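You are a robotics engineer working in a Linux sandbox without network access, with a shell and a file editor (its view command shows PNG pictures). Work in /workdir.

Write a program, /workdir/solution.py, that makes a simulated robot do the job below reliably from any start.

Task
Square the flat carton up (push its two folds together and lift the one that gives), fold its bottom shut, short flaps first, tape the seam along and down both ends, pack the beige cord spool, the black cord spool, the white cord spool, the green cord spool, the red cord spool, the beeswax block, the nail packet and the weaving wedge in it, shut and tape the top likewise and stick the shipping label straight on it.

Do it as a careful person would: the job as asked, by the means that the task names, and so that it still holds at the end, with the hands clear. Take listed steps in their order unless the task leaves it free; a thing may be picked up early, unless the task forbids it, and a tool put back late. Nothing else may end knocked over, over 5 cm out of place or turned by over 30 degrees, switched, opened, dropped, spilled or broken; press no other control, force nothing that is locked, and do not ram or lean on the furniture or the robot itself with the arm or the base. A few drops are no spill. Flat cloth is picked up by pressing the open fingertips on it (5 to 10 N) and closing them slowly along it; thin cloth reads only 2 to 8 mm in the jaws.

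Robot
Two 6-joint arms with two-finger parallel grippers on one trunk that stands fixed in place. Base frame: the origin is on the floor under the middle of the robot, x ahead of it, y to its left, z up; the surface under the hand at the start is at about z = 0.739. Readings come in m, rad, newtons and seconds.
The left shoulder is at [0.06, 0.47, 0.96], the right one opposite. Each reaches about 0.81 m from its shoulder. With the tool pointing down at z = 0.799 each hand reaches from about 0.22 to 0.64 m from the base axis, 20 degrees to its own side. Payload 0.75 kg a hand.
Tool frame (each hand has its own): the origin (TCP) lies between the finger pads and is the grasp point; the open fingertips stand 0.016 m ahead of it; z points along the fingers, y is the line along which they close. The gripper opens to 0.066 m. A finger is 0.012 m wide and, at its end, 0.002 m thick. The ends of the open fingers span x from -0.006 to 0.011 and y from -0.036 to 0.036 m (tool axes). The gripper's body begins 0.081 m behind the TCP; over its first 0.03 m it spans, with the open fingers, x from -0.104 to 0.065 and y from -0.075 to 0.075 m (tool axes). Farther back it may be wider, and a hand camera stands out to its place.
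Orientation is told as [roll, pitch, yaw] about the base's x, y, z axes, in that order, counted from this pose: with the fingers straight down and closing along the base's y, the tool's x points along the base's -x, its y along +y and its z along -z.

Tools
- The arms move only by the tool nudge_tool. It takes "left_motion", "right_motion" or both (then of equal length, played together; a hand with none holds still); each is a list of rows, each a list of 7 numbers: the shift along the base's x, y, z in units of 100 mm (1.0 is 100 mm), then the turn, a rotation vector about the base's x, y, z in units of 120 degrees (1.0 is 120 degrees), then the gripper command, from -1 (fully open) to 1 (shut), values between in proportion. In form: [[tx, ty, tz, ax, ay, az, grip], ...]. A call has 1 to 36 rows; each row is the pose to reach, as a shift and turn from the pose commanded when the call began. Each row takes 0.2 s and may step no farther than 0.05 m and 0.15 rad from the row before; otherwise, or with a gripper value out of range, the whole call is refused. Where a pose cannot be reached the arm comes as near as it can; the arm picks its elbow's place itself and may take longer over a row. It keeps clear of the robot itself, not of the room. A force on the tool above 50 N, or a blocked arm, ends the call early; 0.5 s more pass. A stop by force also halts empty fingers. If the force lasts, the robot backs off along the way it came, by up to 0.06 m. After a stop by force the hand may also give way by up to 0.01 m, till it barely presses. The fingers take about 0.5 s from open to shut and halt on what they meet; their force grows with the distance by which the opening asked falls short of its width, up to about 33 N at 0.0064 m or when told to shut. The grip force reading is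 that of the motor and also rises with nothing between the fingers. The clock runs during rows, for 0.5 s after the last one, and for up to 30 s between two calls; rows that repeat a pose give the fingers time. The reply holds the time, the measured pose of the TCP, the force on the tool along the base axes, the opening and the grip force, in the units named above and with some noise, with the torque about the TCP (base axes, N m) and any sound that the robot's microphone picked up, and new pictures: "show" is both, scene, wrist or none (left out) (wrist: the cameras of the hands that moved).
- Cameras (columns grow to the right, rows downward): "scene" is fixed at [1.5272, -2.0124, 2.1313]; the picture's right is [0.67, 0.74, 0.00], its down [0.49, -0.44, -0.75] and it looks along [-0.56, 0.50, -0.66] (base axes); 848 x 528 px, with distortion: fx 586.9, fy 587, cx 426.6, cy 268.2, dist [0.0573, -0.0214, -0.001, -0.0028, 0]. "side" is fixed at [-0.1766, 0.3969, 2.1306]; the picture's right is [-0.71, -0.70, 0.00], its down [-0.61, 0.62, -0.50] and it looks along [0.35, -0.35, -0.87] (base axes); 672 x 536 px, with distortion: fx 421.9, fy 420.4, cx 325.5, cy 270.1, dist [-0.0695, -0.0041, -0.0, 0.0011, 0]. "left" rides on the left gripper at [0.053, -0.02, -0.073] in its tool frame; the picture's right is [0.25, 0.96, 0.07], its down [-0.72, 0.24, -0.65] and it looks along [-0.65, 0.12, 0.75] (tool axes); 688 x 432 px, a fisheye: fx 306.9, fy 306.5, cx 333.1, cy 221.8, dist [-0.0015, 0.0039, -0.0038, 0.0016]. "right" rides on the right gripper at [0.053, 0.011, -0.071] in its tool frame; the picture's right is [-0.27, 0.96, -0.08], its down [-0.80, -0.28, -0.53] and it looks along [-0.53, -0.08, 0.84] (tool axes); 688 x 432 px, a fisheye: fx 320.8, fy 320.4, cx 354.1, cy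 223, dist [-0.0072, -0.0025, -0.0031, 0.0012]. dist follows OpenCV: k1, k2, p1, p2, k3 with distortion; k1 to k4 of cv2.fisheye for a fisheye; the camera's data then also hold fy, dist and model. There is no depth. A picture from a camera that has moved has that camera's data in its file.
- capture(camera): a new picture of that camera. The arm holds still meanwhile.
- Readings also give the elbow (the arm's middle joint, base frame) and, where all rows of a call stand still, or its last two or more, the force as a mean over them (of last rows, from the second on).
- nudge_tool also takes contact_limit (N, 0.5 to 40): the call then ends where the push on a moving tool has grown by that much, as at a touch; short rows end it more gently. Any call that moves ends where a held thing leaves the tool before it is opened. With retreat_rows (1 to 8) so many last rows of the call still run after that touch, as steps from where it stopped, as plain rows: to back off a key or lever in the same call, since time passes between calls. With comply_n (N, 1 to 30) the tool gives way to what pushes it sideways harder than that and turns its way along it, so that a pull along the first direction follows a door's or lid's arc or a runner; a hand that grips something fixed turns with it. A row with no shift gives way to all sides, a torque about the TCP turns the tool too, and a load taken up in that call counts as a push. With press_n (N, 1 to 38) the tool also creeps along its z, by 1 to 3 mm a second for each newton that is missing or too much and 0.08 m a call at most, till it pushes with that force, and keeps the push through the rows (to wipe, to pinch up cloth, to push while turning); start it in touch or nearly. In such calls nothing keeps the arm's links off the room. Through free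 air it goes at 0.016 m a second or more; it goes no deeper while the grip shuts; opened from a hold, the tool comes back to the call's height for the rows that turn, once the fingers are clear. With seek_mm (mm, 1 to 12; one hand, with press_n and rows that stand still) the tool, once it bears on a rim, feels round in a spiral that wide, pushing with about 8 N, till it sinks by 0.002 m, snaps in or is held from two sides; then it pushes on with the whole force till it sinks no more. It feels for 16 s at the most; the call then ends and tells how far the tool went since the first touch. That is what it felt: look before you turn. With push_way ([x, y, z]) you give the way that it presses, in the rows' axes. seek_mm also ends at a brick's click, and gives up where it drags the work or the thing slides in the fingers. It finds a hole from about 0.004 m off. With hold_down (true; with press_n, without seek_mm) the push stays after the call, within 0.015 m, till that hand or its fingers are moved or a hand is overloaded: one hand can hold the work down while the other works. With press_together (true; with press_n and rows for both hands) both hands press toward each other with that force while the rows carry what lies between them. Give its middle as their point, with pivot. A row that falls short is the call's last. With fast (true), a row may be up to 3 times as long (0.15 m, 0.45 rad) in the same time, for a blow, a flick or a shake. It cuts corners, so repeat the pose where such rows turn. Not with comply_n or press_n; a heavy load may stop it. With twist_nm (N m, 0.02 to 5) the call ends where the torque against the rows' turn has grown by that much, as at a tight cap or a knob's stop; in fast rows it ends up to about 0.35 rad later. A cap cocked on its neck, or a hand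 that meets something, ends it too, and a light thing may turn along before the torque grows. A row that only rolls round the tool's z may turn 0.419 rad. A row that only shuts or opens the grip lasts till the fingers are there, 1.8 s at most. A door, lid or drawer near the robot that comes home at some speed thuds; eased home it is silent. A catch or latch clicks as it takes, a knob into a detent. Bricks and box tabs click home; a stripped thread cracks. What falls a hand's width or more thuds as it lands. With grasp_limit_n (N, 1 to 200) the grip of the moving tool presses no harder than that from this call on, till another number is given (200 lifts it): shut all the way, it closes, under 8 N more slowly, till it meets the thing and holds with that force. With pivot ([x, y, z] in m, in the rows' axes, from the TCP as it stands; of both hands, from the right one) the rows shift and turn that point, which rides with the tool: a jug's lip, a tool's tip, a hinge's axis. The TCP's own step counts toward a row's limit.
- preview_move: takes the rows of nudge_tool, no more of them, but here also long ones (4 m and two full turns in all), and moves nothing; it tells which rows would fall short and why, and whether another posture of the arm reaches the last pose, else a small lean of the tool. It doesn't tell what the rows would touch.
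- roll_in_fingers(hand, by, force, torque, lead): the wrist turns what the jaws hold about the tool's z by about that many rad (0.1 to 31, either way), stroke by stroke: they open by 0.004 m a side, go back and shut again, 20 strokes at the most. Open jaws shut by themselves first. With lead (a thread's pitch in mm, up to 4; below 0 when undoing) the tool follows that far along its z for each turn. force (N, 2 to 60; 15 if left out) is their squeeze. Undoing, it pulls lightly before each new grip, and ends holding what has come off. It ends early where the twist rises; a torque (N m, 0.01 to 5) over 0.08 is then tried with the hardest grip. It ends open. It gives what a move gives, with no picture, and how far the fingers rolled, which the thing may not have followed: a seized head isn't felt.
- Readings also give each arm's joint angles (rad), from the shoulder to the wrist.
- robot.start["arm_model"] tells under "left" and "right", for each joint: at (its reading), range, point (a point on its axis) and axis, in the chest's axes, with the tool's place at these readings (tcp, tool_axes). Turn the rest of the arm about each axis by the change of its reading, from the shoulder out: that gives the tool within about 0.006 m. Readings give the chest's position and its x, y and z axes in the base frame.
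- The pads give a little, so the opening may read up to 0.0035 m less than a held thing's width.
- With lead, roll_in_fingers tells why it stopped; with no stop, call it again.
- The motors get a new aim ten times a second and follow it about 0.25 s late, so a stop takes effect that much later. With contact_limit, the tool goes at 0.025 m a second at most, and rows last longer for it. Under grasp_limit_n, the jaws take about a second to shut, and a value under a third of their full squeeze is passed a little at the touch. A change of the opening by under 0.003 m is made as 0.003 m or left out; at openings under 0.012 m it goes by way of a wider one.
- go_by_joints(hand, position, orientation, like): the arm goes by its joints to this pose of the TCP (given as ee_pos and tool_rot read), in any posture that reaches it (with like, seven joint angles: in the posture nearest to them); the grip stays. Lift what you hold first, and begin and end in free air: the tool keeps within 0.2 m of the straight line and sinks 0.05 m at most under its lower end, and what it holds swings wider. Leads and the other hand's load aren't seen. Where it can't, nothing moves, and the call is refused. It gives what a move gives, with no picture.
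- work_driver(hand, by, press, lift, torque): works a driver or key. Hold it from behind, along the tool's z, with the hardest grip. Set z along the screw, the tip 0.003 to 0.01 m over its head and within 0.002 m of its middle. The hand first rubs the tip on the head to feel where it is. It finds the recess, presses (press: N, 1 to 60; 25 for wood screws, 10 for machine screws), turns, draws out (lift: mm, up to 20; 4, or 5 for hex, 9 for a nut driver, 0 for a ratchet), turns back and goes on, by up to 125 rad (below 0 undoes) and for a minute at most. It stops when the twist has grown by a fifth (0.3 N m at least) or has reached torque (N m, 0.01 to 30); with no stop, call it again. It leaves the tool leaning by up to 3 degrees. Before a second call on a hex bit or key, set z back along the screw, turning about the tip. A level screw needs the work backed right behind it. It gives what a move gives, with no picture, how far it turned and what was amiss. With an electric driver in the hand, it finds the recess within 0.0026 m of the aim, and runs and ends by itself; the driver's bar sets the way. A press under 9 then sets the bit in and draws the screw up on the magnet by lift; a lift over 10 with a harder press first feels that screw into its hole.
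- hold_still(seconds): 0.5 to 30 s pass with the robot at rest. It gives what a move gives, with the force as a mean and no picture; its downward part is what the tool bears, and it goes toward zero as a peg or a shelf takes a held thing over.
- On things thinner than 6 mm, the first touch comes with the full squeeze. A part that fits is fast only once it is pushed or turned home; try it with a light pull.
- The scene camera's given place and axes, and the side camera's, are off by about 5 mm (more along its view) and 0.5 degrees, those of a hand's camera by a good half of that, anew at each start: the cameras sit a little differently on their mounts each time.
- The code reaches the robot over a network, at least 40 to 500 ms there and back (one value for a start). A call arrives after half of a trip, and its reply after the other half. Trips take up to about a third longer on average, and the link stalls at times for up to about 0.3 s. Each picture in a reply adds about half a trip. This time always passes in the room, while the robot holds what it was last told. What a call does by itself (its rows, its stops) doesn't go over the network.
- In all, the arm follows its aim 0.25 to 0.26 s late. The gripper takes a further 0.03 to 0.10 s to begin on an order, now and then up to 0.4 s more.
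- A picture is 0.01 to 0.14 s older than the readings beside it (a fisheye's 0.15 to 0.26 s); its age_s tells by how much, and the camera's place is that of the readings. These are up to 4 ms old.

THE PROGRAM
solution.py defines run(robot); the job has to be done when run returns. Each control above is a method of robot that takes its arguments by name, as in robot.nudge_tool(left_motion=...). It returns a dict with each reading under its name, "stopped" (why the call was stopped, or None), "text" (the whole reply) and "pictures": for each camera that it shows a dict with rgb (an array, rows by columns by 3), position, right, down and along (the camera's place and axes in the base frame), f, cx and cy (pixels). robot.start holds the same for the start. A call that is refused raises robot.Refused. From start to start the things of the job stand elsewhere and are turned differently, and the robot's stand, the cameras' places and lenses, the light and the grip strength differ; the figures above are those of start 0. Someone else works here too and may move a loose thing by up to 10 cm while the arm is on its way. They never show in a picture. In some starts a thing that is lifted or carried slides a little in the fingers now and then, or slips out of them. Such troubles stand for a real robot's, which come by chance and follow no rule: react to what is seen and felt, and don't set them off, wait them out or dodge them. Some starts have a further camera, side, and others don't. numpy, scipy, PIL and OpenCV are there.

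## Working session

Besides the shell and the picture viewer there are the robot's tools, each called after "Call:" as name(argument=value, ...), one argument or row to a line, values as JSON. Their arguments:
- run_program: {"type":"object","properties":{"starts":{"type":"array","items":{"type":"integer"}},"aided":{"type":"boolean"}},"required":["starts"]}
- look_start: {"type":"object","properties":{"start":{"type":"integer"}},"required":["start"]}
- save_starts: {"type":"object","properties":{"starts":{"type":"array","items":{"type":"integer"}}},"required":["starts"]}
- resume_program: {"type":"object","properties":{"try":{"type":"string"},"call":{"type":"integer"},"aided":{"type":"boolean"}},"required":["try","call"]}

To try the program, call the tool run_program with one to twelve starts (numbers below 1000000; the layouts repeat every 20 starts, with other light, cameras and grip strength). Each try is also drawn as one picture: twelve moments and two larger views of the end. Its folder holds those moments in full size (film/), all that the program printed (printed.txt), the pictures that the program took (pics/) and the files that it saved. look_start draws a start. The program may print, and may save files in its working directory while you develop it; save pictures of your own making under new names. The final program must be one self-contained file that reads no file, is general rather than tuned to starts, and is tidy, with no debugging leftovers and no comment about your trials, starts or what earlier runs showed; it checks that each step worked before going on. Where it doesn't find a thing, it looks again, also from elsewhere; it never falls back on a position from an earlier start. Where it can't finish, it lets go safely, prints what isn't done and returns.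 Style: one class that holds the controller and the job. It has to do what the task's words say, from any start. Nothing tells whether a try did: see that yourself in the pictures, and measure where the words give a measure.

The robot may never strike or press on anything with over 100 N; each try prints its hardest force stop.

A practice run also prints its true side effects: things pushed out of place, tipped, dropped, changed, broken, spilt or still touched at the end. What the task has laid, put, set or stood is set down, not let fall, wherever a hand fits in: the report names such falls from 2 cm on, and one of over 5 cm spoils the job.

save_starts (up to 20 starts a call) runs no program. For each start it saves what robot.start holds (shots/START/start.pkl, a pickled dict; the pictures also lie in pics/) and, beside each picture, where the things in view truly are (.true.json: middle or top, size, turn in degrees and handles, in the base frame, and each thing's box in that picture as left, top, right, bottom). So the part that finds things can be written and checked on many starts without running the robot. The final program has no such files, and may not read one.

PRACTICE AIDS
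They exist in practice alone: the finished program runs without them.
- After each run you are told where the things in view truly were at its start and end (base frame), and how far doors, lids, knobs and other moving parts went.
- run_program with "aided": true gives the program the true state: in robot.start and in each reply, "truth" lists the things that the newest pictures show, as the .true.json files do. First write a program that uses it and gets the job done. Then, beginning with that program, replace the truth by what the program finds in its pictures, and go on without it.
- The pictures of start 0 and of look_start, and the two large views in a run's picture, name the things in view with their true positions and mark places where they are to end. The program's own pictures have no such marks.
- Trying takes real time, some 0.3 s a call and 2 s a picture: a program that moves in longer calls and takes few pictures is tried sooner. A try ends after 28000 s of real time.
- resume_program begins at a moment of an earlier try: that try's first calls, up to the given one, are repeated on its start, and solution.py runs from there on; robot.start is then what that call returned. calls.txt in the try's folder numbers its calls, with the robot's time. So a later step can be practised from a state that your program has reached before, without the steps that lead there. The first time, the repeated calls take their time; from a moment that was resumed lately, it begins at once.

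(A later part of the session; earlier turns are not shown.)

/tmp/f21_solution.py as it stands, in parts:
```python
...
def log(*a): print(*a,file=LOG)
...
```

```bash
cd /workdir && cat dev/src/10_arm.py
```

```text
class CartonPacker:
    def __init__(self, robot):
        self.robot = robot
        self.reading = robot.start
        self.table, self.flat, self.box, self.flaps = 0.739, None, None, np.zeros(2)
        self.box_views, self.seen_at = [], None
        self.opening, self.failures = 2, 0
        self.tools, self.goods, self.goods_in_doubt = [], {}, True
        self.held, self.packed = None, []
        self.has_gun, self.gun, self.gun_home = False, np.zeros(6), None
        self.seated_gap, self.twist_way = OPEN, 0
        self.taping, self.taped, self.sounds = False, False, ""
        self.set_up_arms(robot.start)

    # ------------------------------------------------------------------ kinematics

    def set_up_arms(self, start):
        model = start["arm_model"]
        self.shoulder = {h: np.array(model[h]["point"][1]) + start["chest position"] for h in HANDS}
        self.range = {h: np.array(model[h]["range"])[JOINTS] for h in HANDS}
        self.offset = {h: np.zeros(6) for h in HANDS}
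        self.mount = {h: np.zeros(6) for h in HANDS}
        self.aim = {h: self.joints(h) for h in HANDS}
        self.sent = dict(self.aim)
        self.trim = {h: np.zeros(6) for h in HANDS}
        self.lead = {h: np.zeros(6) for h in HANDS}
        self.push = {h: 0 * Z for h in HANDS}
        self.at = {h: TIP for h in HANDS}
        self.gap = {h: OPEN for h in HANDS}
        self.load = {h: (0.0, 0 * Z) for h in HANDS}
        self.adrift = {h: 0.0 for h in HANDS}

    def joints(self, hand):
        return np.array(self.reading[hand + "_joint angles"])[JOINTS] + self.offset[hand]

    def chain(self, hand, q):
        """TCP, tool axes, and a point on and the direction of each joint's axis."""
        mirror = -SIDE[hand]
        waist = exp_rot(mirror * q[0] * Z)
        forearm = waist @ exp_rot((q[1] + q[2]) * Y) @ exp_rot(mirror * q[3] * Z)
        R = forearm @ exp_rot(q[4] * Y) @ exp_rot(mirror * q[5] * Z)
        shoulder = self.shoulder[hand]
        elbow = shoulder + UPPER_ARM * waist @ [np.sin(q[1] + CRANK), 0, np.cos(q[1] + CRANK)]
        wrist = elbow + FOREARM * forearm[:, 2]
        axes = [mirror * Z, waist[:, 1], waist[:, 1], mirror * forearm[:, 2], forearm[:, 1], mirror * R[:, 2]]
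        return wrist + HAND * R[:, 2], R, np.array([shoulder, shoulder, elbow, wrist, wrist, wrist]), np.array(axes)

    def solve(self, hand, p, R, bend):
        """Joint angles for a pose with the wrist bent the given way, or None."""
        mirror = -SIDE[hand]
        d = p - HAND * R[:, 2] - self.shoulder[hand]
        span = norm(d)
        if not 0.1 < span < UPPER_ARM + FOREARM - 0.005:
            return None
        turn = np.arctan2(d[1], d[0])
        slope = np.arccos(d[2] / span)
        upper = slope - np.arccos((UPPER_ARM ** 2 + span ** 2 - FOREARM ** 2) / (2 * UPPER_ARM * span))
        fore = slope + np.arccos((FOREARM ** 2 + span ** 2 - UPPER_ARM ** 2) / (2 * FOREARM * span))
        W = (exp_rot(turn * Z) @ exp_rot(fore * Y)).T @ R
        q = np.array([mirror * turn, upper - CRANK, fore - upper + CRANK,
                      mirror * np.arctan2(bend * W[1, 2], bend * W[0, 2]), bend * np.arccos(min(W[2, 2], 1)),
                      mirror * np.arctan2(bend * W[2, 1], -bend * W[2, 0])])
        low, high = self.range[hand].T + self.offset[hand]
        return q if np.all((low + 0.02 < q) & (q < high - 0.02)) else None

    def pose(self, hand):
        return self.chain(hand, self.joints(hand))[:2]

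    def here(self, hand, shift=0 * Z, **changes):
        """The step that the hand was last sent to, shifted."""
        p, R = self.chain(hand, self.aim[hand])[:2]
        return Step(p + R @ self.at[hand] + shift, R, self.at[hand])._replace(**changes)

    def about_waist(self, hand, step, degrees):
        """A step turned outward by the arm's first joint alone, which keeps its height exactly."""
        turn = rot(Z, SIDE[hand] * degrees)
        return step._replace(point=self.shoulder[hand] + turn @ (step.point - self.shoulder[hand]), R=turn @ step.R)

    def nearest(self, hand, p, R, q):
        """The joint angles for a pose that lie nearest to q."""
        found = [x for x in (self.solve(hand, p, R, bend) for bend in (1, -1)) if x is not None]
        if not found:
            raise Trouble(f"the {hand} arm cannot reach {np.round(p, 3)}")
        return min(found, key=lambda x: np.abs(x - q).max())

    def shifted(self, hand, q, at, point):
        """Joint angles with the wrist as in q that bring the tool's point `at` to `point`."""
        for _ in range(3):
            p, R, points, axes = self.chain(hand, q)
            rates = np.cross(axes[:3], p + R @ at - points[:3])
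            q = q + np.pad(np.linalg.lstsq(rates.T, point - p - R @ at, rcond=0.06)[0], (0, 3))
        return q

    def line(self, hand, q, step):
        """Joint angles along the straight way from q to a step; past a straight wrist, its joints turn evenly."""
        p, R = self.chain(hand, q)[:2]
        start, turn, way = p + R @ step.at, log_rot(step.R @ R.T), [q]
        for k in np.linspace(0, 1, self.rows_needed(hand, q, step, 0.1, 0.5) + 1)[1:]:
            turned = exp_rot(k * turn) @ R
            way.append(self.nearest(hand, start + k * (step.point - start) - turned @ step.at, turned, way[-1]))
        way, end = np.array(way), self.nearest(hand, step.point - step.R @ step.at, step.R, q)
        if np.abs(way[:, 4]).min() < 0.2 and np.abs(end - q)[3:].max() < 1.8:
            return np.array([self.shifted(hand, q + k * (end - q), step.at, start + k * (step.point - start)) for k in np.linspace(0, 1, 13)])
        if np.abs(np.diff(way, axis=0)).max() > 0.8:
            raise Trouble(f"the {hand} wrist cannot follow the way to {np.round(step.point, 3)}")
        return way

    def rows_needed(self, hand, q, step, speed, spin):
        p, R = self.chain(hand, q)[:2]
        return int(max(norm(step.point - p - R @ step.at) / (0.2 * speed), norm(step.point - step.R @ step.at - p) / 0.03,
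                       norm(log_rot(step.R @ R.T)) / (0.2 * spin)) + 1)

    def strides(self, hand, line):
        """The rows that the joints need for a line; stretched out under a load, the shoulder lifts only slowly."""
        lift = -np.diff(np.maximum(line[:, 1], 0.4)).min() * (len(line) - 1) if self.load[hand][0] else 0
        return max(*np.abs(np.diff(line, axis=0)).sum(0) / STRIDE, lift / 0.014) + 1

    def posture(self, hand, steps, bends=(1, -1)):
        """Joint angles for the first step from which the arm follows all the others with the least travel."""
        found = []
        for bend in bends:
            way = [self.aim[hand], self.solve(hand, steps[0].point - steps[0].R @ steps[0].at, steps[0].R, bend)]
            if way[1] is None:
                continue
            try:
                for step in steps[1:]:
                    way.extend(self.line(hand, way[-1], step))
            except Trouble:
                continue
            found.append((np.abs(np.diff(way[1:], axis=0)).sum() + 0.5 * np.abs(way[1] - way[0]).sum(), way[1]))
        if not found:
            raise Trouble(f"the {hand} arm has no posture for the way from {np.round(steps[0].point, 3)}")
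        return min(found, key=lambda choice: choice[0])[1]

    # ------------------------------------------------------------------ motion

    def command(self, hand, q):
        """The pose to ask for, so that the soft joints come to q against friction, load and push."""
        p, R, points, axes = self.chain(hand, q)
        weight, centre = self.load[hand]
        torque = np.cross(axes, p + R @ self.at[hand] - points) @ self.push[hand]
        torque /= max(1, norm(self.chain(hand, q + torque / STIFFNESS)[0] - p) / MOST_GIVE)
        torque += np.cross(axes, p + R @ centre - points)[:, 2] * weight
        self.lead[hand] = np.clip(self.lead[hand] + 3 * (q - self.aim[hand]), -LAG, LAG)
        self.aim[hand] = q
        self.sent[hand] = np.clip(q - self.offset[hand] + self.trim[hand] + self.lead[hand] - SAG + torque / STIFFNESS,
                                  *self.range[hand].T)
        return self.chain(hand, self.sent[hand])[:2]

    def play(self, ways, slack=0.01, **options):
        """Play rows of (joint angles, gap, push, point of push) for one hand or both, which may fall short by the slack."""
        for first in range(0, max(map(len, ways.values())), 36):
            motions = {}
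            for hand, way in ways.items():
                p0, R0 = self.chain(hand, self.sent[hand])[:2]
                rows = motions[hand + "_motion"] = []
                for q, self.gap[hand], self.push[hand], self.at[hand] in way[first:first + 36]:
                    p, R = self.command(hand, q)
                    rows.append([*(p - p0) * 10, *log_rot(R @ R0.T) / np.radians(120), 1 - 2 * self.gap[hand] / OPEN])
            strides = np.concatenate([np.diff(rows, axis=0, prepend=0) for rows in motions.values()])
            fast = bool(norm(strides[:, :3]).max() > 0.49 or norm(strides[:, 3:6]).max() > 0.071)
            self.reading = self.robot.nudge_tool(**motions, **options, fast=fast)
            self.sounds += self.reading["text"].partition("heard:")[2].partition("\n")[0]
            for hand, metres, radians in re.findall(r"(left|right) hand out of reach(?:.*short by (\S+) m and (\S+))?", self.reading["text"]):
                self.adrift[hand] += float(metres or 1) + HAND * float(radians or 0)
            if self.reading["stopped"] or "out of reach" in self.reading["text"] and max(self.adrift[hand] for hand in ways) > slack:
                for hand in ways:
                    self.aim[hand], self.trim[hand], self.push[hand] = self.joints(hand), np.zeros(6), 0 * Z
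                    self.sent[hand] = self.aim[hand] - self.offset[hand]
                raise Trouble(self.reading["stopped"] or "a move fell short")

    def move(self, left=None, right=None, speed=0.05, spin=0.5, hold=0, **options):
        """Straight moves through steps; the hands reach steps of the same number together."""
        steps = {h: s if isinstance(s, list) else [s] for h, s in zip(HANDS, (left, right)) if s is not None}
        ways = {h: [(self.aim[h], self.gap[h], self.push[h], self.at[h])] for h in steps}
        for k in range(max(map(len, steps.values()))):
            goals = {h: s[min(k, len(s) - 1)] for h, s in steps.items()}
            lines = {h: self.line(h, ways[h][-1][0], s) for h, s in goals.items()}
            rows = int(max(max(self.rows_needed(h, lines[h][0], s, speed, spin), norm(s.push - ways[h][-1][2]) / 3 + 1,
                               self.strides(h, lines[h])) for h, s in goals.items()))
            for hand, step in goals.items():
                _, gap, push, _ = ways[hand][-1]
                along = interp1d(np.linspace(0, 1, len(lines[hand])), lines[hand], axis=0)
                ways[hand] += [(along(k), gap if step.gap is None else step.gap, push + k * (step.push - push), step.at)
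                               for k in np.linspace(0, 1, rows + 1)[1:]]
        self.play({h: way[1:] + way[-1:] * hold for h, way in ways.items()}, **options)

    def hop(self, hand, q):
        """A short move by the joints, if the arm agrees to it, after which the commanded pose is known exactly."""
        before, self.trim[hand], self.push[hand] = self.sent[hand], np.zeros(6), 0 * Z
        p, R = self.command(hand, q)
        try:
            self.reading = self.robot.go_by_joints(hand=hand, position=list(p), like=list(np.insert(self.sent[hand], 2, 0)),
                                                   orientation=list(Rotation.from_matrix(R @ DOWN).as_euler("xyz")))
            self.adrift[hand] = 0.0
        except self.robot.Refused:
            self.sent[hand] = before; log('HOP REFUSED')

    def park(self, hand):
        if not np.allclose(self.aim[hand], PARK):
            self.swing(hand, np.array(PARK))
            self.hop(hand, self.aim[hand])

    def swing(self, hand, q):
        """Move all joints evenly to q, with the shoulder raised on the way as far as it takes to clear the things."""
        def way(lift, rows):
            return [start + k * (q - start) - lift * np.sin(np.pi * k) * np.eye(6)[1] for k in np.linspace(0, 1, rows + 1)]

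        def room(lift):
            steps = [Step(*self.chain(hand, angles)[:2], 0 * Z, self.gap[hand]) for angles in way(lift, 16)]
            return sum(min(clearance(hand_points(step), self.obstacles()), 0.025) for step in steps) - 0.01 * lift

        start, self.trim[hand] = self.aim[hand], np.zeros(6)
        lift = max((0, 0.1, 0.2, 0.35, 0.5), key=room)
        poses = [self.chain(hand, angles) for angles in way(lift, 10)]
        paces = [max(norm(a[0] - b[0]) / 0.035, norm(log_rot(a[1] @ b[1].T)) / 0.11) for a, b in zip(poses, poses[1:])]
        rows = int(max(10 * max(paces), *np.abs(q - start) / STRIDE) + 1)
        self.play({hand: [(angles, self.gap[hand], 0 * Z, self.at[hand]) for angles in way(lift, rows)[1:]]}, slack=0.03)
        if self.adrift[hand]:
            self.hop(hand, q)

    def ready(self, hand, steps, bends=(1, -1)):
        """Swing through free air to the first of the steps."""
        self.at[hand] = steps[0].at
        if steps[0].gap is not None:
            self.gap[hand] = steps[0].gap
        self.swing(hand, self.posture(hand, steps, bends))

    def ready_both(self, pairs):
        for k, hand in enumerate(HANDS):
            self.ready(hand, [pair[k] for pair in pairs])

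    def both(self, pairs, **options):
        self.move(left=[pair[0] for pair in pairs], right=[pair[1] for pair in pairs], **options)

    def level(self, hand):
        """Take out, by the shoulder, the error in height that friction has left."""
        for _ in range(12):
            error = self.miss(hand)[2]
            if abs(error) < 0.0008:
                return
            self.trim[hand] = self.trim[hand] + np.copysign(max(2 * abs(error), 0.003), error) * np.eye(6)[1]
            self.grip(hand, self.gap[hand], hold=1)

    def miss(self, hand):
        """How far the hand's working point is from where it was sent."""
        p, R = self.pose(hand)
        return p + R @ self.at[hand] - self.here(hand).point

    def grip(self, hand, gap, hold=3, **options):
        self.play({hand: [(self.aim[hand], gap, self.push[hand], self.at[hand])] * hold}, **options)
        return self.reading[hand + "_finger_gap"]
```

View /workdir/runs/111_start142/film.png

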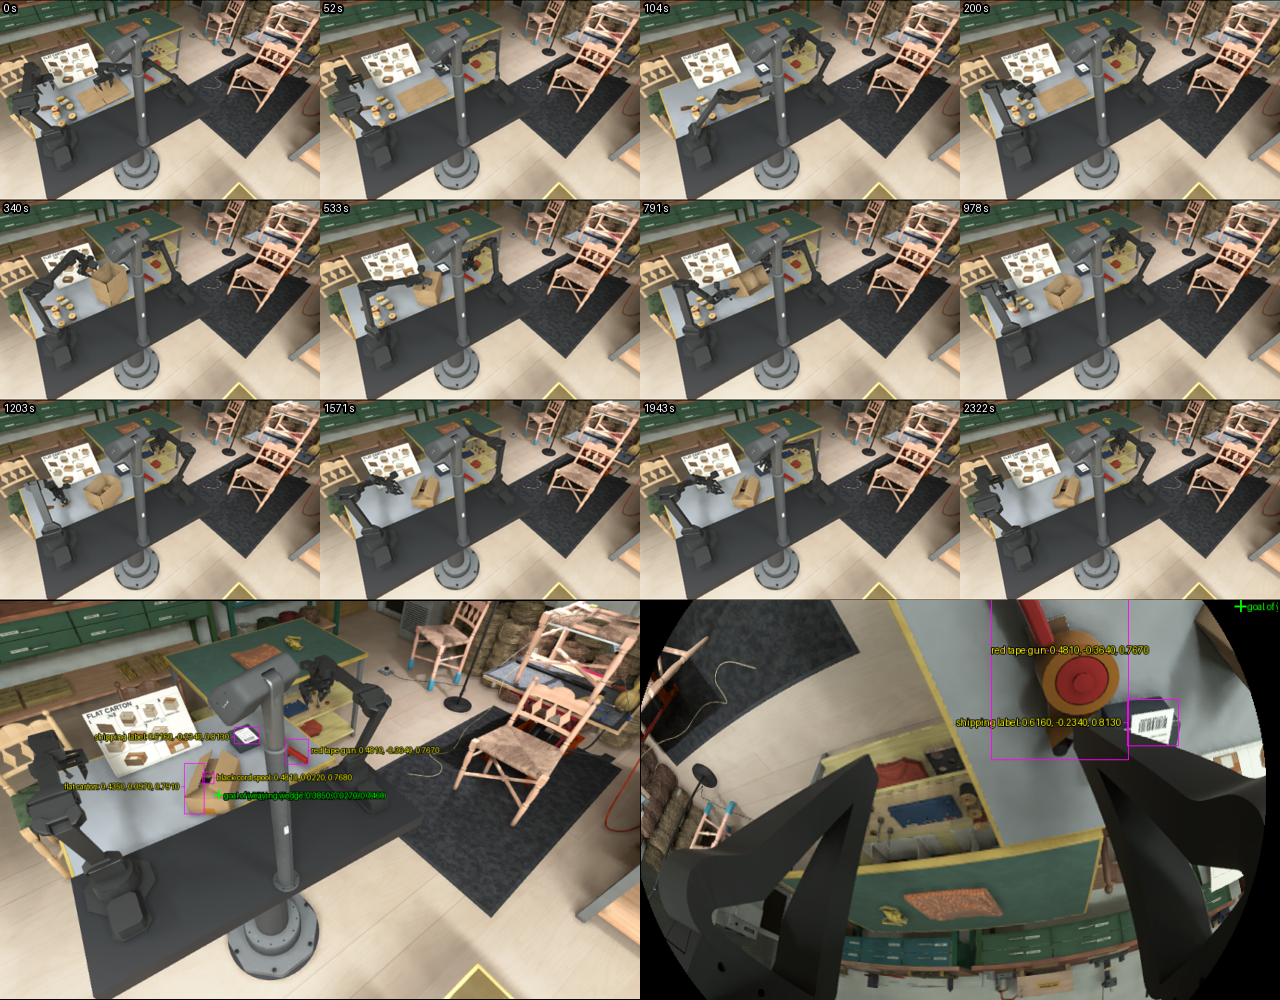

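```bash
cd /workdir && sed -n '640,700p' runs/111_start142/calls.txt | cut -c1-110
```

```text
640 1571.5 s nudge_tool
641 1579.0 s nudge_tool
642 1581.1 s nudge_tool
643 1585.4 s nudge_tool
644 1587.8 s nudge_tool
645 1593.0 s nudge_tool
646 1594.3 s hold_still
647 1594.4 s capture
648 1597.8 s nudge_tool
649 1599.0 s hold_still
650 1599.2 s capture
651 1604.7 s nudge_tool
652 1605.9 s hold_still
653 1606.0 s capture
654 1609.4 s nudge_tool
655 1610.7 s hold_still
656 1610.8 s capture
657 1619.1 s nudge_tool
658 1626.6 s nudge_tool
659 1628.8 s nudge_tool
660 1633.3 s nudge_tool
661 1636.0 s nudge_tool
662 1641.1 s nudge_tool
663 1642.3 s hold_still
664 1642.5 s capture
665 1645.8 s nudge_tool
666 1647.1 s hold_still
667 1647.2 s capture
668 1652.6 s nudge_tool
669 1653.9 s hold_still
670 1654.0 s capture
671 1657.4 s nudge_tool
672 1658.6 s hold_still
673 1658.8 s capture
674 1667.0 s nudge_tool
675 1674.5 s nudge_tool
676 1676.6 s nudge_tool
677 1681.1 s nudge_tool
678 1683.7 s nudge_tool
679 1684.6 s nudge_tool
680 1685.5 s go_by_joints
681 1686.3 s go_by_joints
682 1687.6 s nudge_tool
683 1690.1 s nudge_tool
684 1694.0 s nudge_tool
685 1694.8 s go_by_joints
686 1696.1 s nudge_tool
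687 1698.6 s nudge_tool
688 1702.7 s nudge_tool
689 1703.5 s go_by_joints
690 1706.8 s nudge_tool
691 1708.0 s hold_still
692 1708.2 s capture
693 1711.5 s nudge_tool
694 1712.8 s hold_still
695 1713.0 s capture
696 1716.3 s nudge_tool
697 1717.6 s hold_still
698 1717.7 s capture
699 1721.1 s nudge_tool
700 1722.3 s hold_still
```

```bash
cd /workdir && cat dev/src/20_vision.py
```

```text
    # ------------------------------------------------------------------ seeing

    def view(self, hand, fingers=(1, -1)):
        """A picture of the hand's camera, with NaN where the fingers or the lens's rim hide the room."""
        self.reading = self.robot.hold_still(seconds=0.6)
        lens = dict(self.robot.capture(camera=hand)["pictures"][hand])
        q = self.joints(hand) - self.offset[hand]
        p, R = self.chain(hand, q)[:2]
        eye, axes = (lens["position"] - p) @ R, R.T @ np.array([lens["right"], lens["down"], lens["along"]]).T
        colour = cv2.GaussianBlur(np.float32(lens.pop("rgb")), (0, 0), 0.7)
        rows, columns = colour.shape[:2]
        shown = cv2.circle(np.zeros((rows, columns), np.uint8), (int(lens["cx"]), int(lens["cy"])), int(0.48 * columns), 1, -1)
        for side in fingers:
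            finger = (FINGER + self.reading[hand + "_finger_gap"] / 2 * Y) * [1, side, 1]
            edges = outlines(list(product(finger, finger)), 24).reshape(-1, 3)
            cv2.fillConvexPoly(shown, cv2.convexHull(np.int32(through_lens(lens, (np.r_[finger, edges] - eye) @ axes))), 0)
        colour[cv2.erode(shown, np.ones((13, 13))) == 0] = np.nan
        return View(hand, q, eye, axes, lens, colour)

    def look(self, hand, postures):
        """Views from some postures, which move aside and upward with each failure."""
        views, self.gap[hand] = [], OPEN
        for q in postures:
            self.swing(hand, q + np.array([0.06 * np.sin(2 * self.failures), -0.025 * self.failures, 0, 0, 0, 0]))
            views.append(self.view(hand))
        return views

    def camera(self, view):
        p, R = self.chain(view.hand, view.q + self.offset[view.hand])[:2]
        return p + R @ (view.eye + self.mount[view.hand][:3]), R @ exp_rot(self.mount[view.hand][3:]) @ view.axes

    def project(self, view, points):
        eye, axes = self.camera(view)
        return through_lens(view.lens, (points - eye) @ axes)

    def from_above(self, views, area, height):
        """A grid on the table, and the colours against the table's that most of the views show at a height over it."""
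        xs, ys = (np.arange(low - 0.08, high + 0.08, GRID) for low, high in area)
        points = np.stack(np.meshgrid(xs, ys, [self.table + height], indexing="ij"), -1)[:, :, 0]
        colours = np.ma.masked_invalid([np.log(sample(view.colour, self.project(view, points)) + 8) for view in views])
        for colour in colours:
            shown = colour[::3, ::3].compressed().reshape(-1, 3)
            coolest = shown[np.argsort(shown[:, 0] - shown[:, 2])[:len(shown) // 2]]
            colour -= np.median(coolest, 0) if len(coolest) else 0
        return points - height * Z, np.float32(np.ma.median(colours, 0).filled(0) @ HUES)

    def spot(self, views, kind, area, count=1, taken=(), doubt=lambda kind, feet: 0):
        """The places in an area, apart from those taken, that look most like a kind of thing."""
        grid, picture = self.from_above(views, area, LOOKS[kind].height)
        picture[distances(grid, taken) < 0.006] = np.full(3, LOOKS[kind].around) @ HUES
        picture += 0.025 * (-1) ** np.indices(picture.shape).sum(0)  # this grain drowns the faint shading of the bare table
        feet, azimuths = grid[40:-40, 40:-40], [0] if kind in ROUND else range(-90, 90, 5)
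        matches = np.nan_to_num([[cv2.matchTemplate(picture, look, way, mask=mask) for way in (cv2.TM_CCOEFF_NORMED, cv2.TM_CCORR_NORMED)]
                                 for look, mask in (template(kind, azimuth) for azimuth in azimuths)], posinf=0, neginf=0).min(1)
        matches -= doubt(kind, feet)
        things = []
        for _ in range(count):
            matches[:, distances(feet, [*taken, *things]) < 0.012] = -1
            turn, row, column = np.unravel_index(matches.argmax(), matches.shape)
            things.append(Thing(kind, feet[row, column], azimuths[turn], matches[turn, row, column]))
        return things

    def edges(self, image, pixels, reach):
        """Which points of the outlines lie on their silhouette, its normals there, and how far out the picture falls off."""
        inside = np.zeros(image.shape, np.float32)
        for outline in np.int32(16 * pixels):
            cv2.fillPoly(inside, [outline], 1, shift=4)
        normals = unit((np.roll(pixels, 1, 1) - np.roll(pixels, -1, 1))[..., ::-1] * [1, -1] + 1e-9)
        facing = sample(inside, pixels - 2 * normals) - sample(inside, pixels + 2 * normals) + 0 * sample(image, pixels)
        used = np.abs(facing) > 0.8
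        normals = normals[used] * np.sign(facing[used])[:, None]
        if not used.any():
            return used, normals, np.zeros(0)
        steps = np.linspace(-reach, reach, 41)
        inner, outer = (sample(image, pixels[used][:, None] + normals[:, None] * (steps + side * max(1, reach / 15))[:, None])
                        for side in (-1, 1))
        fall = np.nan_to_num(inner - outer) * (1 - 0.3 * (steps / reach) ** 2)
        return used, normals, np.where(fall.max(1) > 0.04, steps[fall.argmax(1)], np.inf)

    def fit(self, views, feature, shape, guess, spread, reach):
        """The numbers with which shape's silhouette matches the views, and the share of the silhouette that matches."""
        guess, spread = np.array(guess, float), np.array(spread, float)
        images = [np.float32(feature(view.colour)) for view in views]
        x = np.zeros(len(guess))
        for window in np.r_[np.geomspace(reach, 4, int(3 * np.log(reach)) - 1), 4]:
            drawn = []
            for change in np.r_[1e-3 * np.eye(len(x)), [0 * x]]:
                points = shape(guess + spread * (x + change))
                drawn.append([self.project(view, points) for view in views])
            slopes, misses = [], []
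            for image, pixels in zip(images, np.swapaxes(drawn, 0, 1)):
                used, normals, miss = self.edges(image, pixels[-1], window)
                slopes.append(((pixels[:-1, used] - pixels[-1, used]) * normals).sum(-1).T / 1e-3)
                misses.append(miss)
            slopes, misses = np.concatenate(slopes), np.minimum(np.concatenate(misses), 1e6)
            step = 0 * x
            for scale in (1, 0.5, 0.3):
                weighted = slopes.T / (1 + ((misses - slopes @ step) / (scale * window)) ** 2) / (4 + 0.5 * window) ** 2
                step = np.linalg.solve(weighted @ slopes + np.eye(len(x)), weighted @ misses - x)
            x += step
        shape(guess + spread * x)
        return guess + spread * x, np.sum(np.abs(misses) < 3) / (len(misses) + 10)

    def lying_carton(self, x, y, z, yaw, opening):
        """The carton on its front wall, whose middle is at x and y, opened by an angle."""
        R = rot(Z, yaw) @ np.array([Y, Z, X]).T
        faces = carton_faces(180 - opening, [0] * 4, [0] * 4) + HALF_SHORT * heading(180 - opening) + [0, BOARD, WALL / 2]
        return faces @ R.T + [x, y, z]

    def calibrate(self, views):
        """Find the flat carton, and with it the table's height and what the joints and cameras are off by."""
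        def shape(x):
            for hand, errors in zip(HANDS, x[4:].reshape(2, 12)):
                self.offset[hand], self.mount[hand] = errors[:6], errors[6:]
            return self.lying_carton(*x[:4], 2)

        spread, fits = np.r_[0.1, 0.1, 0.01, 20, np.tile(np.repeat([0.025, 0.06, 0.004, 0.005], 3), 2)], []
        for ahead, reach in product((0.47, 0.44, 0.5, 0.41), (80, 40)):
            fits.append(self.fit(views, warmth, shape, np.r_[ahead, 0.1, 0.739, 0, np.zeros(24)], spread, reach))
            if fits[-1][1] > 0.93:
                break
        found, match = max(fits, key=lambda choice: choice[1])
        shape(found)
        self.table = found[2]
        return found[:4], match

    def find_tools(self, views):
        """The label and the gun's handle, with the feeder and the roll of tape that belong to them."""
        label, handle = (self.spot(views, kind, TOOL_AREA)[0] for kind in ("label", "handle"))
        return [label, handle, label._replace(kind="feeder", foot=label.foot + 0.026 * heading(label.azimuth)),
                handle._replace(kind="roll", foot=handle.foot + rot(Z, handle.azimuth) @ [0.127, 0.023, 0])]

    def cord_colour(self, views, spool):
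        """The colour of a spool's cord against its wood, from the views that see it from the side."""
        cords, woods = [], []
        for view in sorted(views, key=lambda view: unit(self.camera(view)[0] - spool.foot)[2]):
            toward = self.camera(view)[0] - spool.foot
            ring = np.array([rot(Z, angle) @ unit(toward * [1, 1, 0]) for angle in range(-40, 41, 10)])
            points = spool.foot + np.array([0.021 * ring + 0.013 * Z, 0.016 * ring + LOOKS["spool"].height * Z])
            cord, wood = np.log(sample(view.colour, self.project(view, points)) + 8)
            woods.extend(wood[np.isfinite(wood[:, 0])])
            if np.isfinite(cord).all() and (not cords or norm(toward[:2]) > 0.3 * toward[2]):
                cords.append(np.median(cord, 0))
        return np.median(cords, 0) - np.median(woods, 0) if cords and woods else np.full(3, -0.8)

    def stretch(self, points):
        """How far out from the left shoulder points lie."""
        return norm((points - self.shoulder["left"])[..., :2])

    def find_goods(self, views):
        """Find the goods that are still on the table; they are likelier within reach, and near where they were last seen."""
        def doubt(kind, feet):
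            before = [self.goods[name] for name in names if name in self.goods and kind_of(name) == kind_of(kind)]
            far = bool(before) * (distances(feet, before) > 0.1)
            refuted = distances(feet, [good for good in before if not good.match]) < -0.008
            return 0.1 * (self.stretch(feet) > REACH) + 0.15 * far + 0.1 * refuted + 0.04 * (kind in CORDS)

        def likeliest(*kinds):
            taken = [*self.carton(), *spools, *goods.values()]
            return max((self.spot(views, kind, GOODS_AREA, 1, taken, doubt)[0] for kind in kinds), key=lambda thing: thing.match)

        goods, names = {}, [name for name in SLOTS if name not in self.packed]
        for view in views if self.box else ():
            for face in np.int32(self.project(view, self.standing_carton([*self.box.rim[:2], self.box.azimuth, 90, 0, 0, 0, 0]))):
                cv2.fillPoly(view.colour, [face], [np.nan] * 3)
        cords = [name for name in names if name in CORDS]
        spools = [spool for spool in self.spot(views, "spool", GOODS_AREA, len(cords), self.carton(), doubt) if spool.match > 0.62]
        for name in names[len(cords):]:
            goods[name] = likeliest(kind_of(name))
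        while len(spools) < len(cords):
            spools.append(likeliest("spool", *(CORDS if self.goods else ())))
        if cords:
            misfit = [norm((self.cord_colour(views, spool) - [CORDS[name] for name in cords]) @ HUES * [1, 0.4, 2]) ** 2
                      * (spool.kind == "spool") for spool in spools]
            goods.update({cords[k]: spool for spool, k in zip(spools, linear_sum_assignment(misfit)[1])})
        self.goods, self.goods_in_doubt = goods, False

    def survey(self):
        views = {}
        for hand in HANDS:
            self.hop(hand, self.aim[hand])
        self.park("left")
        for hand, further in (("right", TOOL_LOOKS), ("left", GOODS_LOOKS)):
            views[hand] = self.look(hand, CARTON_LOOKS), self.look(hand, further)
            self.park(hand)
        self.flat, match = self.calibrate(views["left"][0] + views["right"][0]); log('cal', self.flat, match)
        self.aim = {hand: self.joints(hand) for hand in HANDS}
        if match < 0.85 - 0.05 * self.failures:
            raise Trouble("the flat carton is not to be seen")
        self.tools = self.find_tools(views["right"][1])
        self.find_goods(views["left"][1])

    def bottom_is_up(self):
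        return self.box.rim[2] > self.table + WALL + FLAP / 2

    def standing_carton(self, x):
        """The standing carton, by its place, its seam's direction, its walls' angle and its upper flaps' angles."""
        lower = 0 if self.bottom_is_up() else 90
        return carton_faces(x[3], x[4:], [lower] * 4) @ rot(Z, x[2]).T + [*x[:2], self.box.rim[2]]

    def fit_box(self, views):
        """The standing carton's numbers and match, sought where it last stood and, failing that, all round there."""
        spread, fits = [0.05, 0.05, 15, 8] + [15] * 4, []
        for shift in (0 * Z, *(0.09 * heading(azimuth) for azimuth in range(0, 360, 60))):
            guess = [*(self.box.rim + shift)[:2], self.box.azimuth, 90]
            fits += [self.fit(views, warmth, self.standing_carton, guess + 2 * flaps, spread, reach)
                     for flaps in ([0, 0], [75, 0], [86, 46], [90, 90]) for reach in (25, 70)]
            if max(match for _, match in fits) > 0.6:
                break
        return max(fits, key=lambda choice: choice[1])

    def find_box(self, hands=HANDS):
        """Find the standing carton, and how far its upper long flaps are folded."""
        views = [view for hand in hands for view in self.look(hand, BOX_LOOKS)]
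        found, match = self.fit_box(views); log('box', found.round(3).tolist(), round(match, 2)); self.dbg()
        if match < 0.4:
            raise Trouble("the carton is not to be seen")
        self.box, self.flaps = Box(np.array([*found[:2], self.box.rim[2]]), found[2]), found[5::2]
        self.box_views, self.seen_at = views, self.reading["time"]

    def carton(self):
        """The room that the carton takes, as a list of things."""
        if self.box:
            top = FLAP * np.cos(np.radians(self.flaps.min()))
            return [Thing("carton", self.box.point(up=top - LOOKS["carton"].height), self.box.azimuth, 1)]
        if self.flat is None:
            return []
        middle = self.flat[:3] - HALF_SHORT * heading(self.opening)[0] * heading(self.flat[3] + 90)
        return [Thing("tube" if self.opening > 25 else "flat", middle, self.flat[3], 1)]

    def obstacles(self):
        furniture = [Thing(kind, np.array([x, y, self.table]), 0, 1) for kind, x, y in FURNITURE]
        return furniture + self.tools + [*self.goods.values()] + self.carton()
```

```bash
cd /workdir && python3 - <<'E'
import re
for r in ('111_start143','111_start147'):
    L=[l.split() for l in open(f'runs/{r}/calls.txt')]
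    s=''
    for l in L:
        if not l[0].isdigit(): continue
        c={'nudge_tool':'n','hold_still':'','capture':'C','go_by_joints':'J'}.get(l[3],'?')
        if int(l[0])%50==0: s+=f'[{l[0]}]'
        s+=c
    print(r, re.sub(r'n{4,}',lambda m:f'n{len(m.group())} ',s))
E
head -3 runs/111_start143/calls.txt; cat dev/f19.py; cat dev/mk3.sh; cat dev/h4.py
```

```text
111_start143 JJnJnCnCnCnCnCnCnCnnCnCnCnCnCnJnCnC[50]nCnCnCnCnCnnCnCnCnCnCnCnCnJn11 [100]n5 CnCn8 CnCnCnCn8 CnCn6 [150]n4 CnCnCnCn6 CnCnCnCnnnCnCnCnnCnn[200]n5 CCCn31 CCn4 [250]nnCnCnnCnCn7 CnCnCnCnCnCnJJnnnJnnnJn[300]CnCnCnCn6 CnCnCnCnnnCnCnCnnCn7 [350]CCCn33 CCn6 [400]CnCnnCnCn7 CnCnCnCnCnCn10 CnC[450]nCnCn7 CnCnCnCnnCnCnCnCnCnCnJnnCn[500]n17 Cn18 Cn11 [550]n7 Cn18 Cn18 Cn[600]n17 Cn18 Cn11 [650]n6 CnCnCnCn6 CnCnCnCn8 CnCnC[700]nCn8 CnCn10 CnCnCnCn6 CnC[750]nCnCnnnCnCnCnnCn7 CCCn16 [800]n15 CCn6 CnCnnCnCn7 CnCn[850]CnCnCnCnJJnnnJnnnJnCnCnCnCn6 CnCnCn[900]CnnnCnCnCnnCn7 CCCn21 [950]n11 CCn6 CnCnnCnCn7 CnCnCn[1000]CnCnCnJJnnnJnnnJnCnCnCnCn6 CnCnCnCnnn[1050]CnCnCnnCn7 CCCn25 [1100]n7 CCn6 CnCnnCnCn7 CnCnCnCnC[1150]nCnJJnnnJnnnJnCnCnCnCn6 CnCnCnCnnnCn[1200]CnCnnCn7 CCCn29 [1250]nnnCCn6 CnCnnCnCn7 CnCnCnCnCnCn[1300]CnCnCn21 CnC
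111_start147 JJnJnCnCnCnCnCnCnCnnCnCnCnCnCnJnCnC[50]nCnCnCnCnCnnCnCnCnCnCnCnCnJn7 Cn[100]Cn17 CnCn8 CnCnCnCn7 [150]nCnCn10 CnCnCnCn6 CnCnCnCnnn[200]CnCnCnnnCn6 CCCn26 [250]n6 CCn6 CnCnnCnCn7 CnCnCnCnCn[300]Cn10 CnCnCnCn6 CnCnCnCnJnnCn4 [350]n14 Cn18 Cn14 [400]n4 Cn18 Cn18 CnJJn[450]nnJnnnJnCnCnCnCnnCnCnCnCnCnCnJnnCn6 [500]n12 Cn18 Cn11 CnC[550]nCnCnCnCnnnCn17 CnCnCnCn5 [600]nCnCnCnCn8 CnCnCnCn8 CnCn5 [650]n5 CnCnCnCn6 CnCnCnCnnnCnCnCnnnC[700]n6 CCCn35 C[750]Cn6 CnCnnCnCn7 CnCnCnCnCnCnCnCn[800]Cn21 CnC
1 0.9 s go_by_joints
2 1.8 s go_by_joints
3 3.2 s nudge_tool
def exp(b):
    if not b.dry: b.go()
cd /workdir; cat dev/src/[0-8]*.py dev/base3.py dev/$1.py > solution.py; python3 dev/dry3.py $2
def exp(b):
    if b.dry: return
    b.robot.hold_still(seconds=.5); b.__dict__.update(pickle.load(open('/workdir/dev/s141.pkl','rb')))
    for h in HANDS: b.aim[h]=b.joints(h); b.hop(h,b.aim[h])
    b.go(13,14)
```

View /workdir/runs/111_start143/film.png

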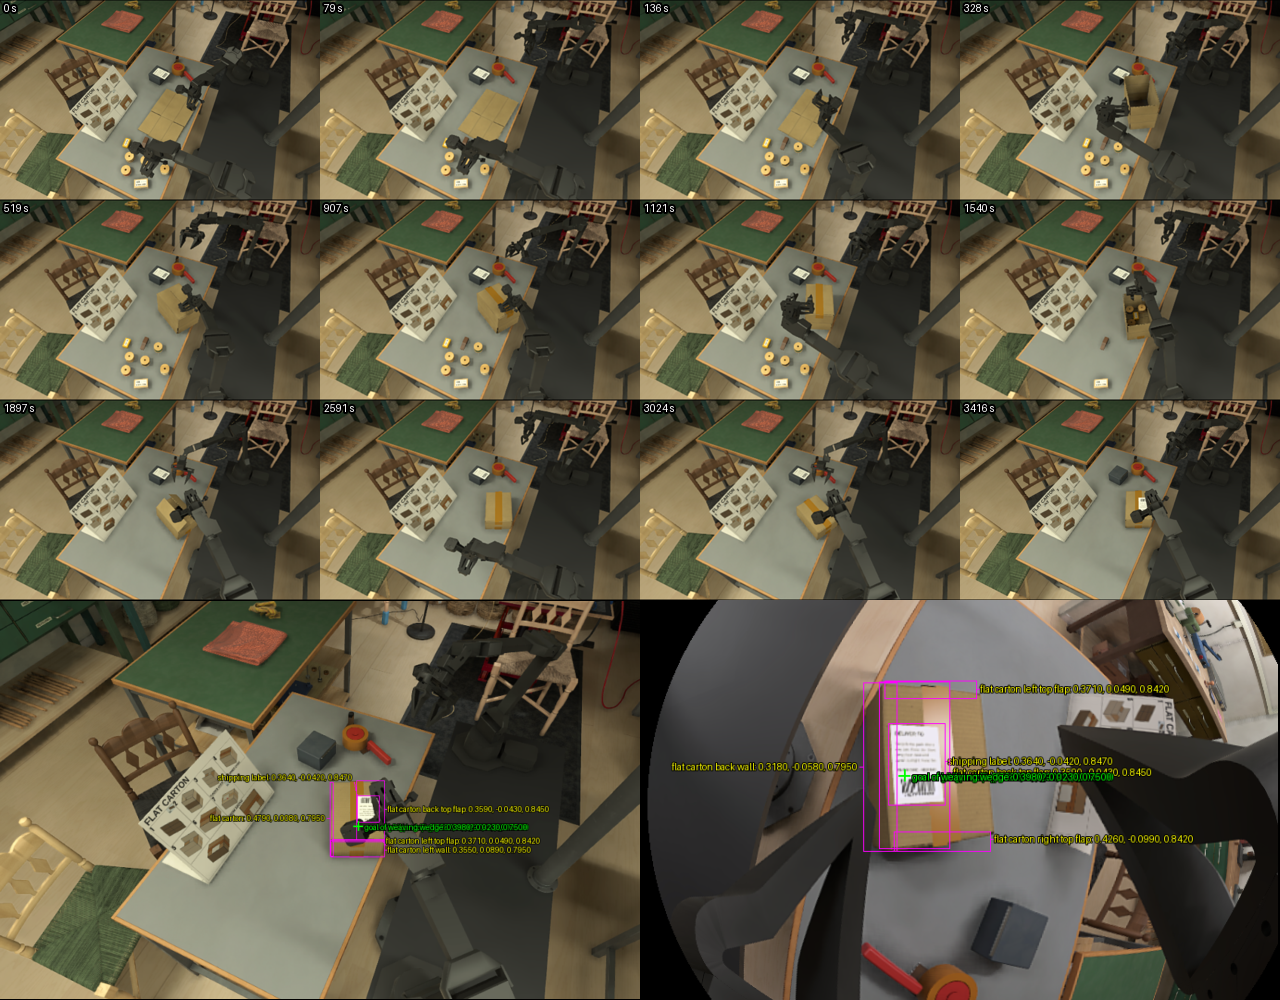

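```bash
cd /workdir && find runs -path '*pics*' -name '*.png' | sed 's#/pics/.*##' | sort | uniq -c | tail -8; find runs -name 'log.pkl' | tail -5; python3 - <<'E'
import cv2,numpy as np
im=cv2.imread('runs/111_start143/film.png')[:,:,::-1].astype(float)
print(im.shape)
for y in range(690,850,12):
    x=int(928+(y-690)*(938-928)/160)+ (6 if 720<y<805 else 0)
    t=im[y-1:y+2,x-1:x+2].reshape(-1,3).mean(0); c=im[y-1:y+2,962:966].reshape(-1,3).mean(0)
    print(y,t.round(),c.round(),'hue %.2f'%(np.log(t[0]/t[2])-np.log(c[0]/c[2])),'R %.2f'%np.log(t[0]/c[0]),'R-B %.2f'%np.log((t[0]-t[2])/(c[0]-c[2])),'R-G %.2f'%np.log((t[0]-t[1])/(c[0]-c[1])))
E
grep -h "^.*tape \[" runs/10[0-9]*/printed.txt runs/09[0-9]*/printed.txt | cut -c1-150 | head -40
```

```text
runs/038_start0/log.pkl
runs/058_start11/log.pkl
runs/076_start24/log.pkl
runs/067_start7/log.pkl
runs/080_start31/log.pkl
(1000, 1280, 3)
690 [181. 138.  93.] [142. 137. 130.] hue 0.59 R 0.25 R-B 2.05 R-G 2.21
702 [192. 153. 116.] [160. 133.  91.] hue -0.06 R 0.18 R-B 0.09 R-G 0.35
714 [207. 174. 147.] [163. 135.  93.] hue -0.22 R 0.24 R-B -0.15 R-G 0.19
726 [227. 207. 195.] [164. 136.  94.] hue -0.41 R 0.32 R-B -0.79 R-G -0.35
738 [236. 230. 235.] [159. 132.  91.] hue -0.56 R 0.39 R-B -4.81 R-G -1.47
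750 [237. 233. 242.] [162. 134.  92.] hue -0.58 R 0.39 R-B nan R-G -1.93
762 [237. 233. 241.] [103.  99.  13.] hue -2.07 R 0.83 R-B nan R-G -0.03
774 [16. 67. 16.] [ 8. 54.  0.] hue -2.75 R 0.74 R-B -inf R-G 0.10
786 [235. 230. 237.] [155. 129.  87.] hue -0.58 R 0.42 R-B nan R-G -1.72
798 [236. 234. 240.] [155. 129.  88.] hue -0.59 R 0.42 R-B nan R-G -2.38
810 [169. 126.  76.] [151. 125.  85.] hue 0.23 R 0.12 R-B 0.35 R-G 0.52
822 [164. 117.  64.] [150. 124.  86.] hue 0.38 R 0.09 R-B 0.44 R-G 0.58
834 [161. 113.  54.] [140. 116.  80.] hue 0.52 R 0.14 R-B 0.57 R-G 0.67
846 [111.  84.  52.] [104. 104. 104.] hue 0.75 R 0.06 R-B 4.37 R-G 5.79<stdin>:7: RuntimeWarning: invalid value encountered in log
<stdin>:7: RuntimeWarning: divide by zero encountered in log
```

```bash
cd /workdir && cat dev/base3.py; cat dev/uu.py
```

```text
import pickle, os, time, sys, copy
np.set_printoptions(precision=3,suppress=True,linewidth=200)
LOG=open('log.txt','w',buffering=1)
def log(*a): print(*a,file=LOG)
STATE={}; PICS=[]
class Link:
    def __init__(s,r,b): s.r=r; s.b=b; s.start=r.start; s.Refused=getattr(r,'Refused',Trouble)
    def __getattr__(s,name):
        def f(**k):
            b=s.b; o=getattr(s.r,name)(**k); b.n+=1
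            if 'truth' in o: b.T={t['name'].replace('flat carton ',''):t for t in o['truth'] or []}
            if name=='capture':
                c=k['camera']; PICS.append((c,{k:v for k,v in b.reading.items() if k!='pictures'},o))
            else:
                b.reading=o
                for l in o['text'].split('\n'):
                    if l and not l.startswith(('left_','right_','time','chest','left joints allow','right joints allow','stops so far','heard: rip','heard: snap')): log('   TEXT #%d:'%b.n,l)
            b.keep(); return o
        return f
class B(CartonPacker):
    def __init__(s,robot):
        s.n=0; s.dry=getattr(robot,'dry',0) is True; s.st=int(os.getcwd().split('start')[-1].split('_')[0])
        S=robot.start
        if 'arm_model' not in S:
            S['arm_model']=pickle.load(open(f'/workdir/shots/{s.st%20}/start.pkl','rb'))['arm_model']
        if 'left_joint angles' not in S: S.update({k:v for k,v in pickle.load(open(f'/workdir/shots/{s.st%20}/start.pkl','rb')).items() if k not in S})
        s.T={t['name'].replace('flat carton ',''):t for t in S.get('truth') or []}
        super().__init__(Link(robot,s))
    def calib(s):
        C=pickle.load(open('/workdir/dev/calib.pkl','rb'))[s.st]; s.offset={h:C[h][:6] for h in HANDS}; s.F=C['F']; s.table=s.F[0][2]
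        s.aim={h:s.joints(h) for h in HANDS}
    def keep(s): STATE[s.n]=copy.deepcopy({k:v for k,v in s.__dict__.items() if k not in('robot','reading','dry','views','box_views')}|{'reading':{k:v for k,v in s.reading.items() if k!='pictures'}})
    def resume(s,run,n):
        d=pickle.load(open(f'/workdir/runs/{run}/state.pkl','rb'))[n]
        if 'off' in d:
            d['offset']=d.pop('off'); d['load']={h:(d['w'][h],d['com']) for h in HANDS}; d['table']=d['F'][0][2]
        s.__dict__.update(d); s.keep()
    def say(s,*hs):
        for h in hs:
            p,R=s.pose(h); log('#%d'%s.n,h[0],'t%.0f'%s.reading['time'],p+R@s.at[h],'e',(s.miss(h)*1000).round().astype(int),np.degrees(log_rot(R@s.here(h).R.T)).round(1),'F',np.round(s.reading[h+'_wrist_force']).astype(int),'gap%.0f'%(s.reading[h+'_finger_gap']*1000),'q',s.joints(h).round(1))
    def mv(s,**k): s.move(**k); s.say(*[h for h in HANDS if h in k]); s.truth()
    def cap(s,*cs):
        for c in cs:
            if not s.dry: s.robot.capture(camera=c)
    def truth(s):
        T=s.T; c=T.get('flat carton',{}); i=T.get('inside',{})
        log('   TRUTH',c.get('tilt'),i.get('top'),i.get('yaw'),' '.join('%s=%.0f'%(n[0]+n.split()[1][0].upper(),t['now']) for n,t in T.items() if 'now' in t and abs(t['now'])>.5))
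        for k,t in T.items():
            if 'tape' in k and 'gun' not in k: log('   ',t)
    def note(s,e):
        import traceback; log('TROUBLE #%d'%s.n,[(f.name,f.lineno) for f in traceback.extract_tb(e.__traceback__)][1:4],repr(e)[:200])
    def inbox(b):
        b.cap('left')
        if 'inside' not in b.T: return
        i=b.T['inside']; box=Box(np.array([*i['top'][:2],b.table]),(i['yaw']-60)%180+60)
        log('  ',i['top'][:2],i['yaw'],*['%s(%d,%d,%d;%d)'%(n[:3],*(np.array([box.s,box.n,Z])@(b.T[n]['centre']-box.rim)*1000),b.T[n]['tilt']) for n in b.packed if n in b.T])
    def tlabel(b):
        t=b.T.get('shipping label'); log('  #%d LABEL'%b.n,t and [t[k] for k in('centre','size','yaw','tilt','foot_top_z')])
    def go(b,first=0,last=99):
        for k,(name,step) in list(enumerate(b.steps()))[first:last]:
            seen=b.seen_at==b.reading['time']; b.robot.hold_still(seconds=.5); b.seen_at=seen and b.reading['time']; log('== STEP %d %s #%d t%.0f pic%d'%(k,name,b.n,b.reading['time'],len(PICS)))
            if not b.attempt(step): break
    def tgun(s):
        g=s.T.get('red tape gun')
        if g:
            p,R=s.pose('right'); log('     true c',R.T@(g['centre']-p),'h',*[R.T@(np.array(h)-p) for h in g.get('handles',[])])
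def run(robot):
    b=B(robot)
    try: exp(b); log('END',b.n)
    except Exception as e:
        import traceback; log('FAIL #%d'%b.n,[(f.name,f.lineno) for f in traceback.extract_tb(e.__traceback__)][1:],repr(e)[:300])
    finally:
        if not b.dry:
            pickle.dump(STATE,open('state.pkl','wb')); pickle.dump((PICS,[]),open('log.pkl','wb'))
            for i,(c,_,o) in enumerate(PICS): cv2.imwrite('c%02d_%s.jpg'%(i,c),o['pictures'][c]['rgb'][...,::-1])
def _dbg(s):
    T=s.T; i=T.get('inside',{}); I=lambda v:(v*1000).round().astype(int)
    log('#%d L%d'%(s.n,sys._getframe(1).f_lineno),'l',I(s.miss('left')),'r',I(s.miss('right')),T.get('flat carton',{}).get('tilt'),i.get('top'),i.get('yaw'),' '.join(sorted('%s=%.0f'%(n[0]+n.split()[1][0].upper(),t['now']) for n,t in T.items() if 'now' in t and abs(t['now'])>.5 and abs(t['now']-90)>.6)))
B.dbg=_dbg
import types; sys.modules['cp']=_m=types.ModuleType('cp')
for _c in (Thing,Box,Step): _c.__module__='cp'; setattr(_m,_c.__name__,_c)
def _troll(s,tag=''):
    g=s.T.get('red tape gun'); i=s.T.get('inside')
    if i: s.tb=Box(np.array([*i['top'][:2],s.box.rim[2]+.0015]),(i['yaw']-60)%180+60)
    if not g or not hasattr(s,'tb'): return log('no truth')
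    h,c=np.array(g['handles'][0]),np.array(g['centre']); R=s.pose('right')[1]; from scipy.optimize import least_squares as ls
    f=lambda w:np.r_[(R@exp_rot(w)@[.094,-.0152,0]-c+h)*1000,np.degrees(np.arccos(-(R@exp_rot(w))[2,2]))-g['tilt'],w[0]*100]
    w=ls(f,np.zeros(3)).x; G=R@exp_rot(w); M=np.array([s.tb.s,s.tb.n,Z]); I=lambda v:(v*1000).round().astype(int); M2=np.array([s.box.s,s.box.n,Z])
    if tag=='get': return I(M@(h+G@(ROLLER+.05*X)-s.tb.point(up=BOARD)))
    log('#%d'%s.n,tuple(map(float,tag)),'aim',I(M2@(s.here('right').point-s.box.point(up=BOARD))),'miss',I(M2@s.miss('right')),'true',I(M@(h+G@(ROLLER+.05*X)-s.tb.point(up=BOARD))),'piv,tw',np.degrees(w[1:]).round().astype(int),'tilt',g['tilt']-90,s.sounds.count('rip'),'snap'*s.sounds.count('snap'))
B.troll=_troll
# offline views of an UNAIDED run (needs shots/<start>): from uu import *; b,V,N=uload('103_start131')
from vv import *
def uload(run):
    st=int(run.split('start')[1])
    class R: start=pickle.load(open(f'/workdir/shots/{st}/start.pkl','rb'))
    b=CartonPacker(R()); b.st=st; M={}; V=[]; N=[]; b.rgb=[]
    for h in HANDS:
        l=R.start['pictures'][h]; p,Rm=b.pose(h); M[h]=(np.array(l['position'])-p)@Rm,Rm.T@np.array([l['right'],l['down'],l['along']]).T
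    known=np.array(CARTON_LOOKS+TOOL_LOOKS+GOODS_LOOKS+BOX_LOOKS+[WALL_LOOK])
    for f in sorted(glob.glob(f'/workdir/runs/{run}/pics/*t.json'),key=lambda f:int(f.split('/')[-1].split('_')[0]))[2:]:
        j=json.load(open(f)); h=f.split('_')[-1][:-5]; j['rgb']=cv2.imread(f[:-4]+'png')[...,::-1]; j['position']=np.array(j['position'])
        Rm=Rotation.from_matrix(np.array([j['right'],j['down'],j['along']]).T@M[h][1].T).as_matrix(); p=j['position']-Rm@M[h][0]
        Q=[q for q in (b.solve(h,p,Rm,k) for k in(1,-1)) if q is not None]
        if not Q: continue
        q=min(Q,key=lambda q:np.abs(known-q).max(1).min())
        o={h+'_joint angles':np.insert(q,2,0),h+'_finger_gap':OPEN}; b.robot.hold_still=lambda seconds:o; b.robot.capture=lambda camera:{'pictures':{h:j}}
        V.append(b.view(h)); N.append(int(f.split('/')[-1].split('_')[0])); b.rgb.append(j['rgb'])
    b.flat,b.match=b.calibrate(V[12:20]+V[:8]); b.tools=b.find_tools(V[8:12])
    return b,V,N
```

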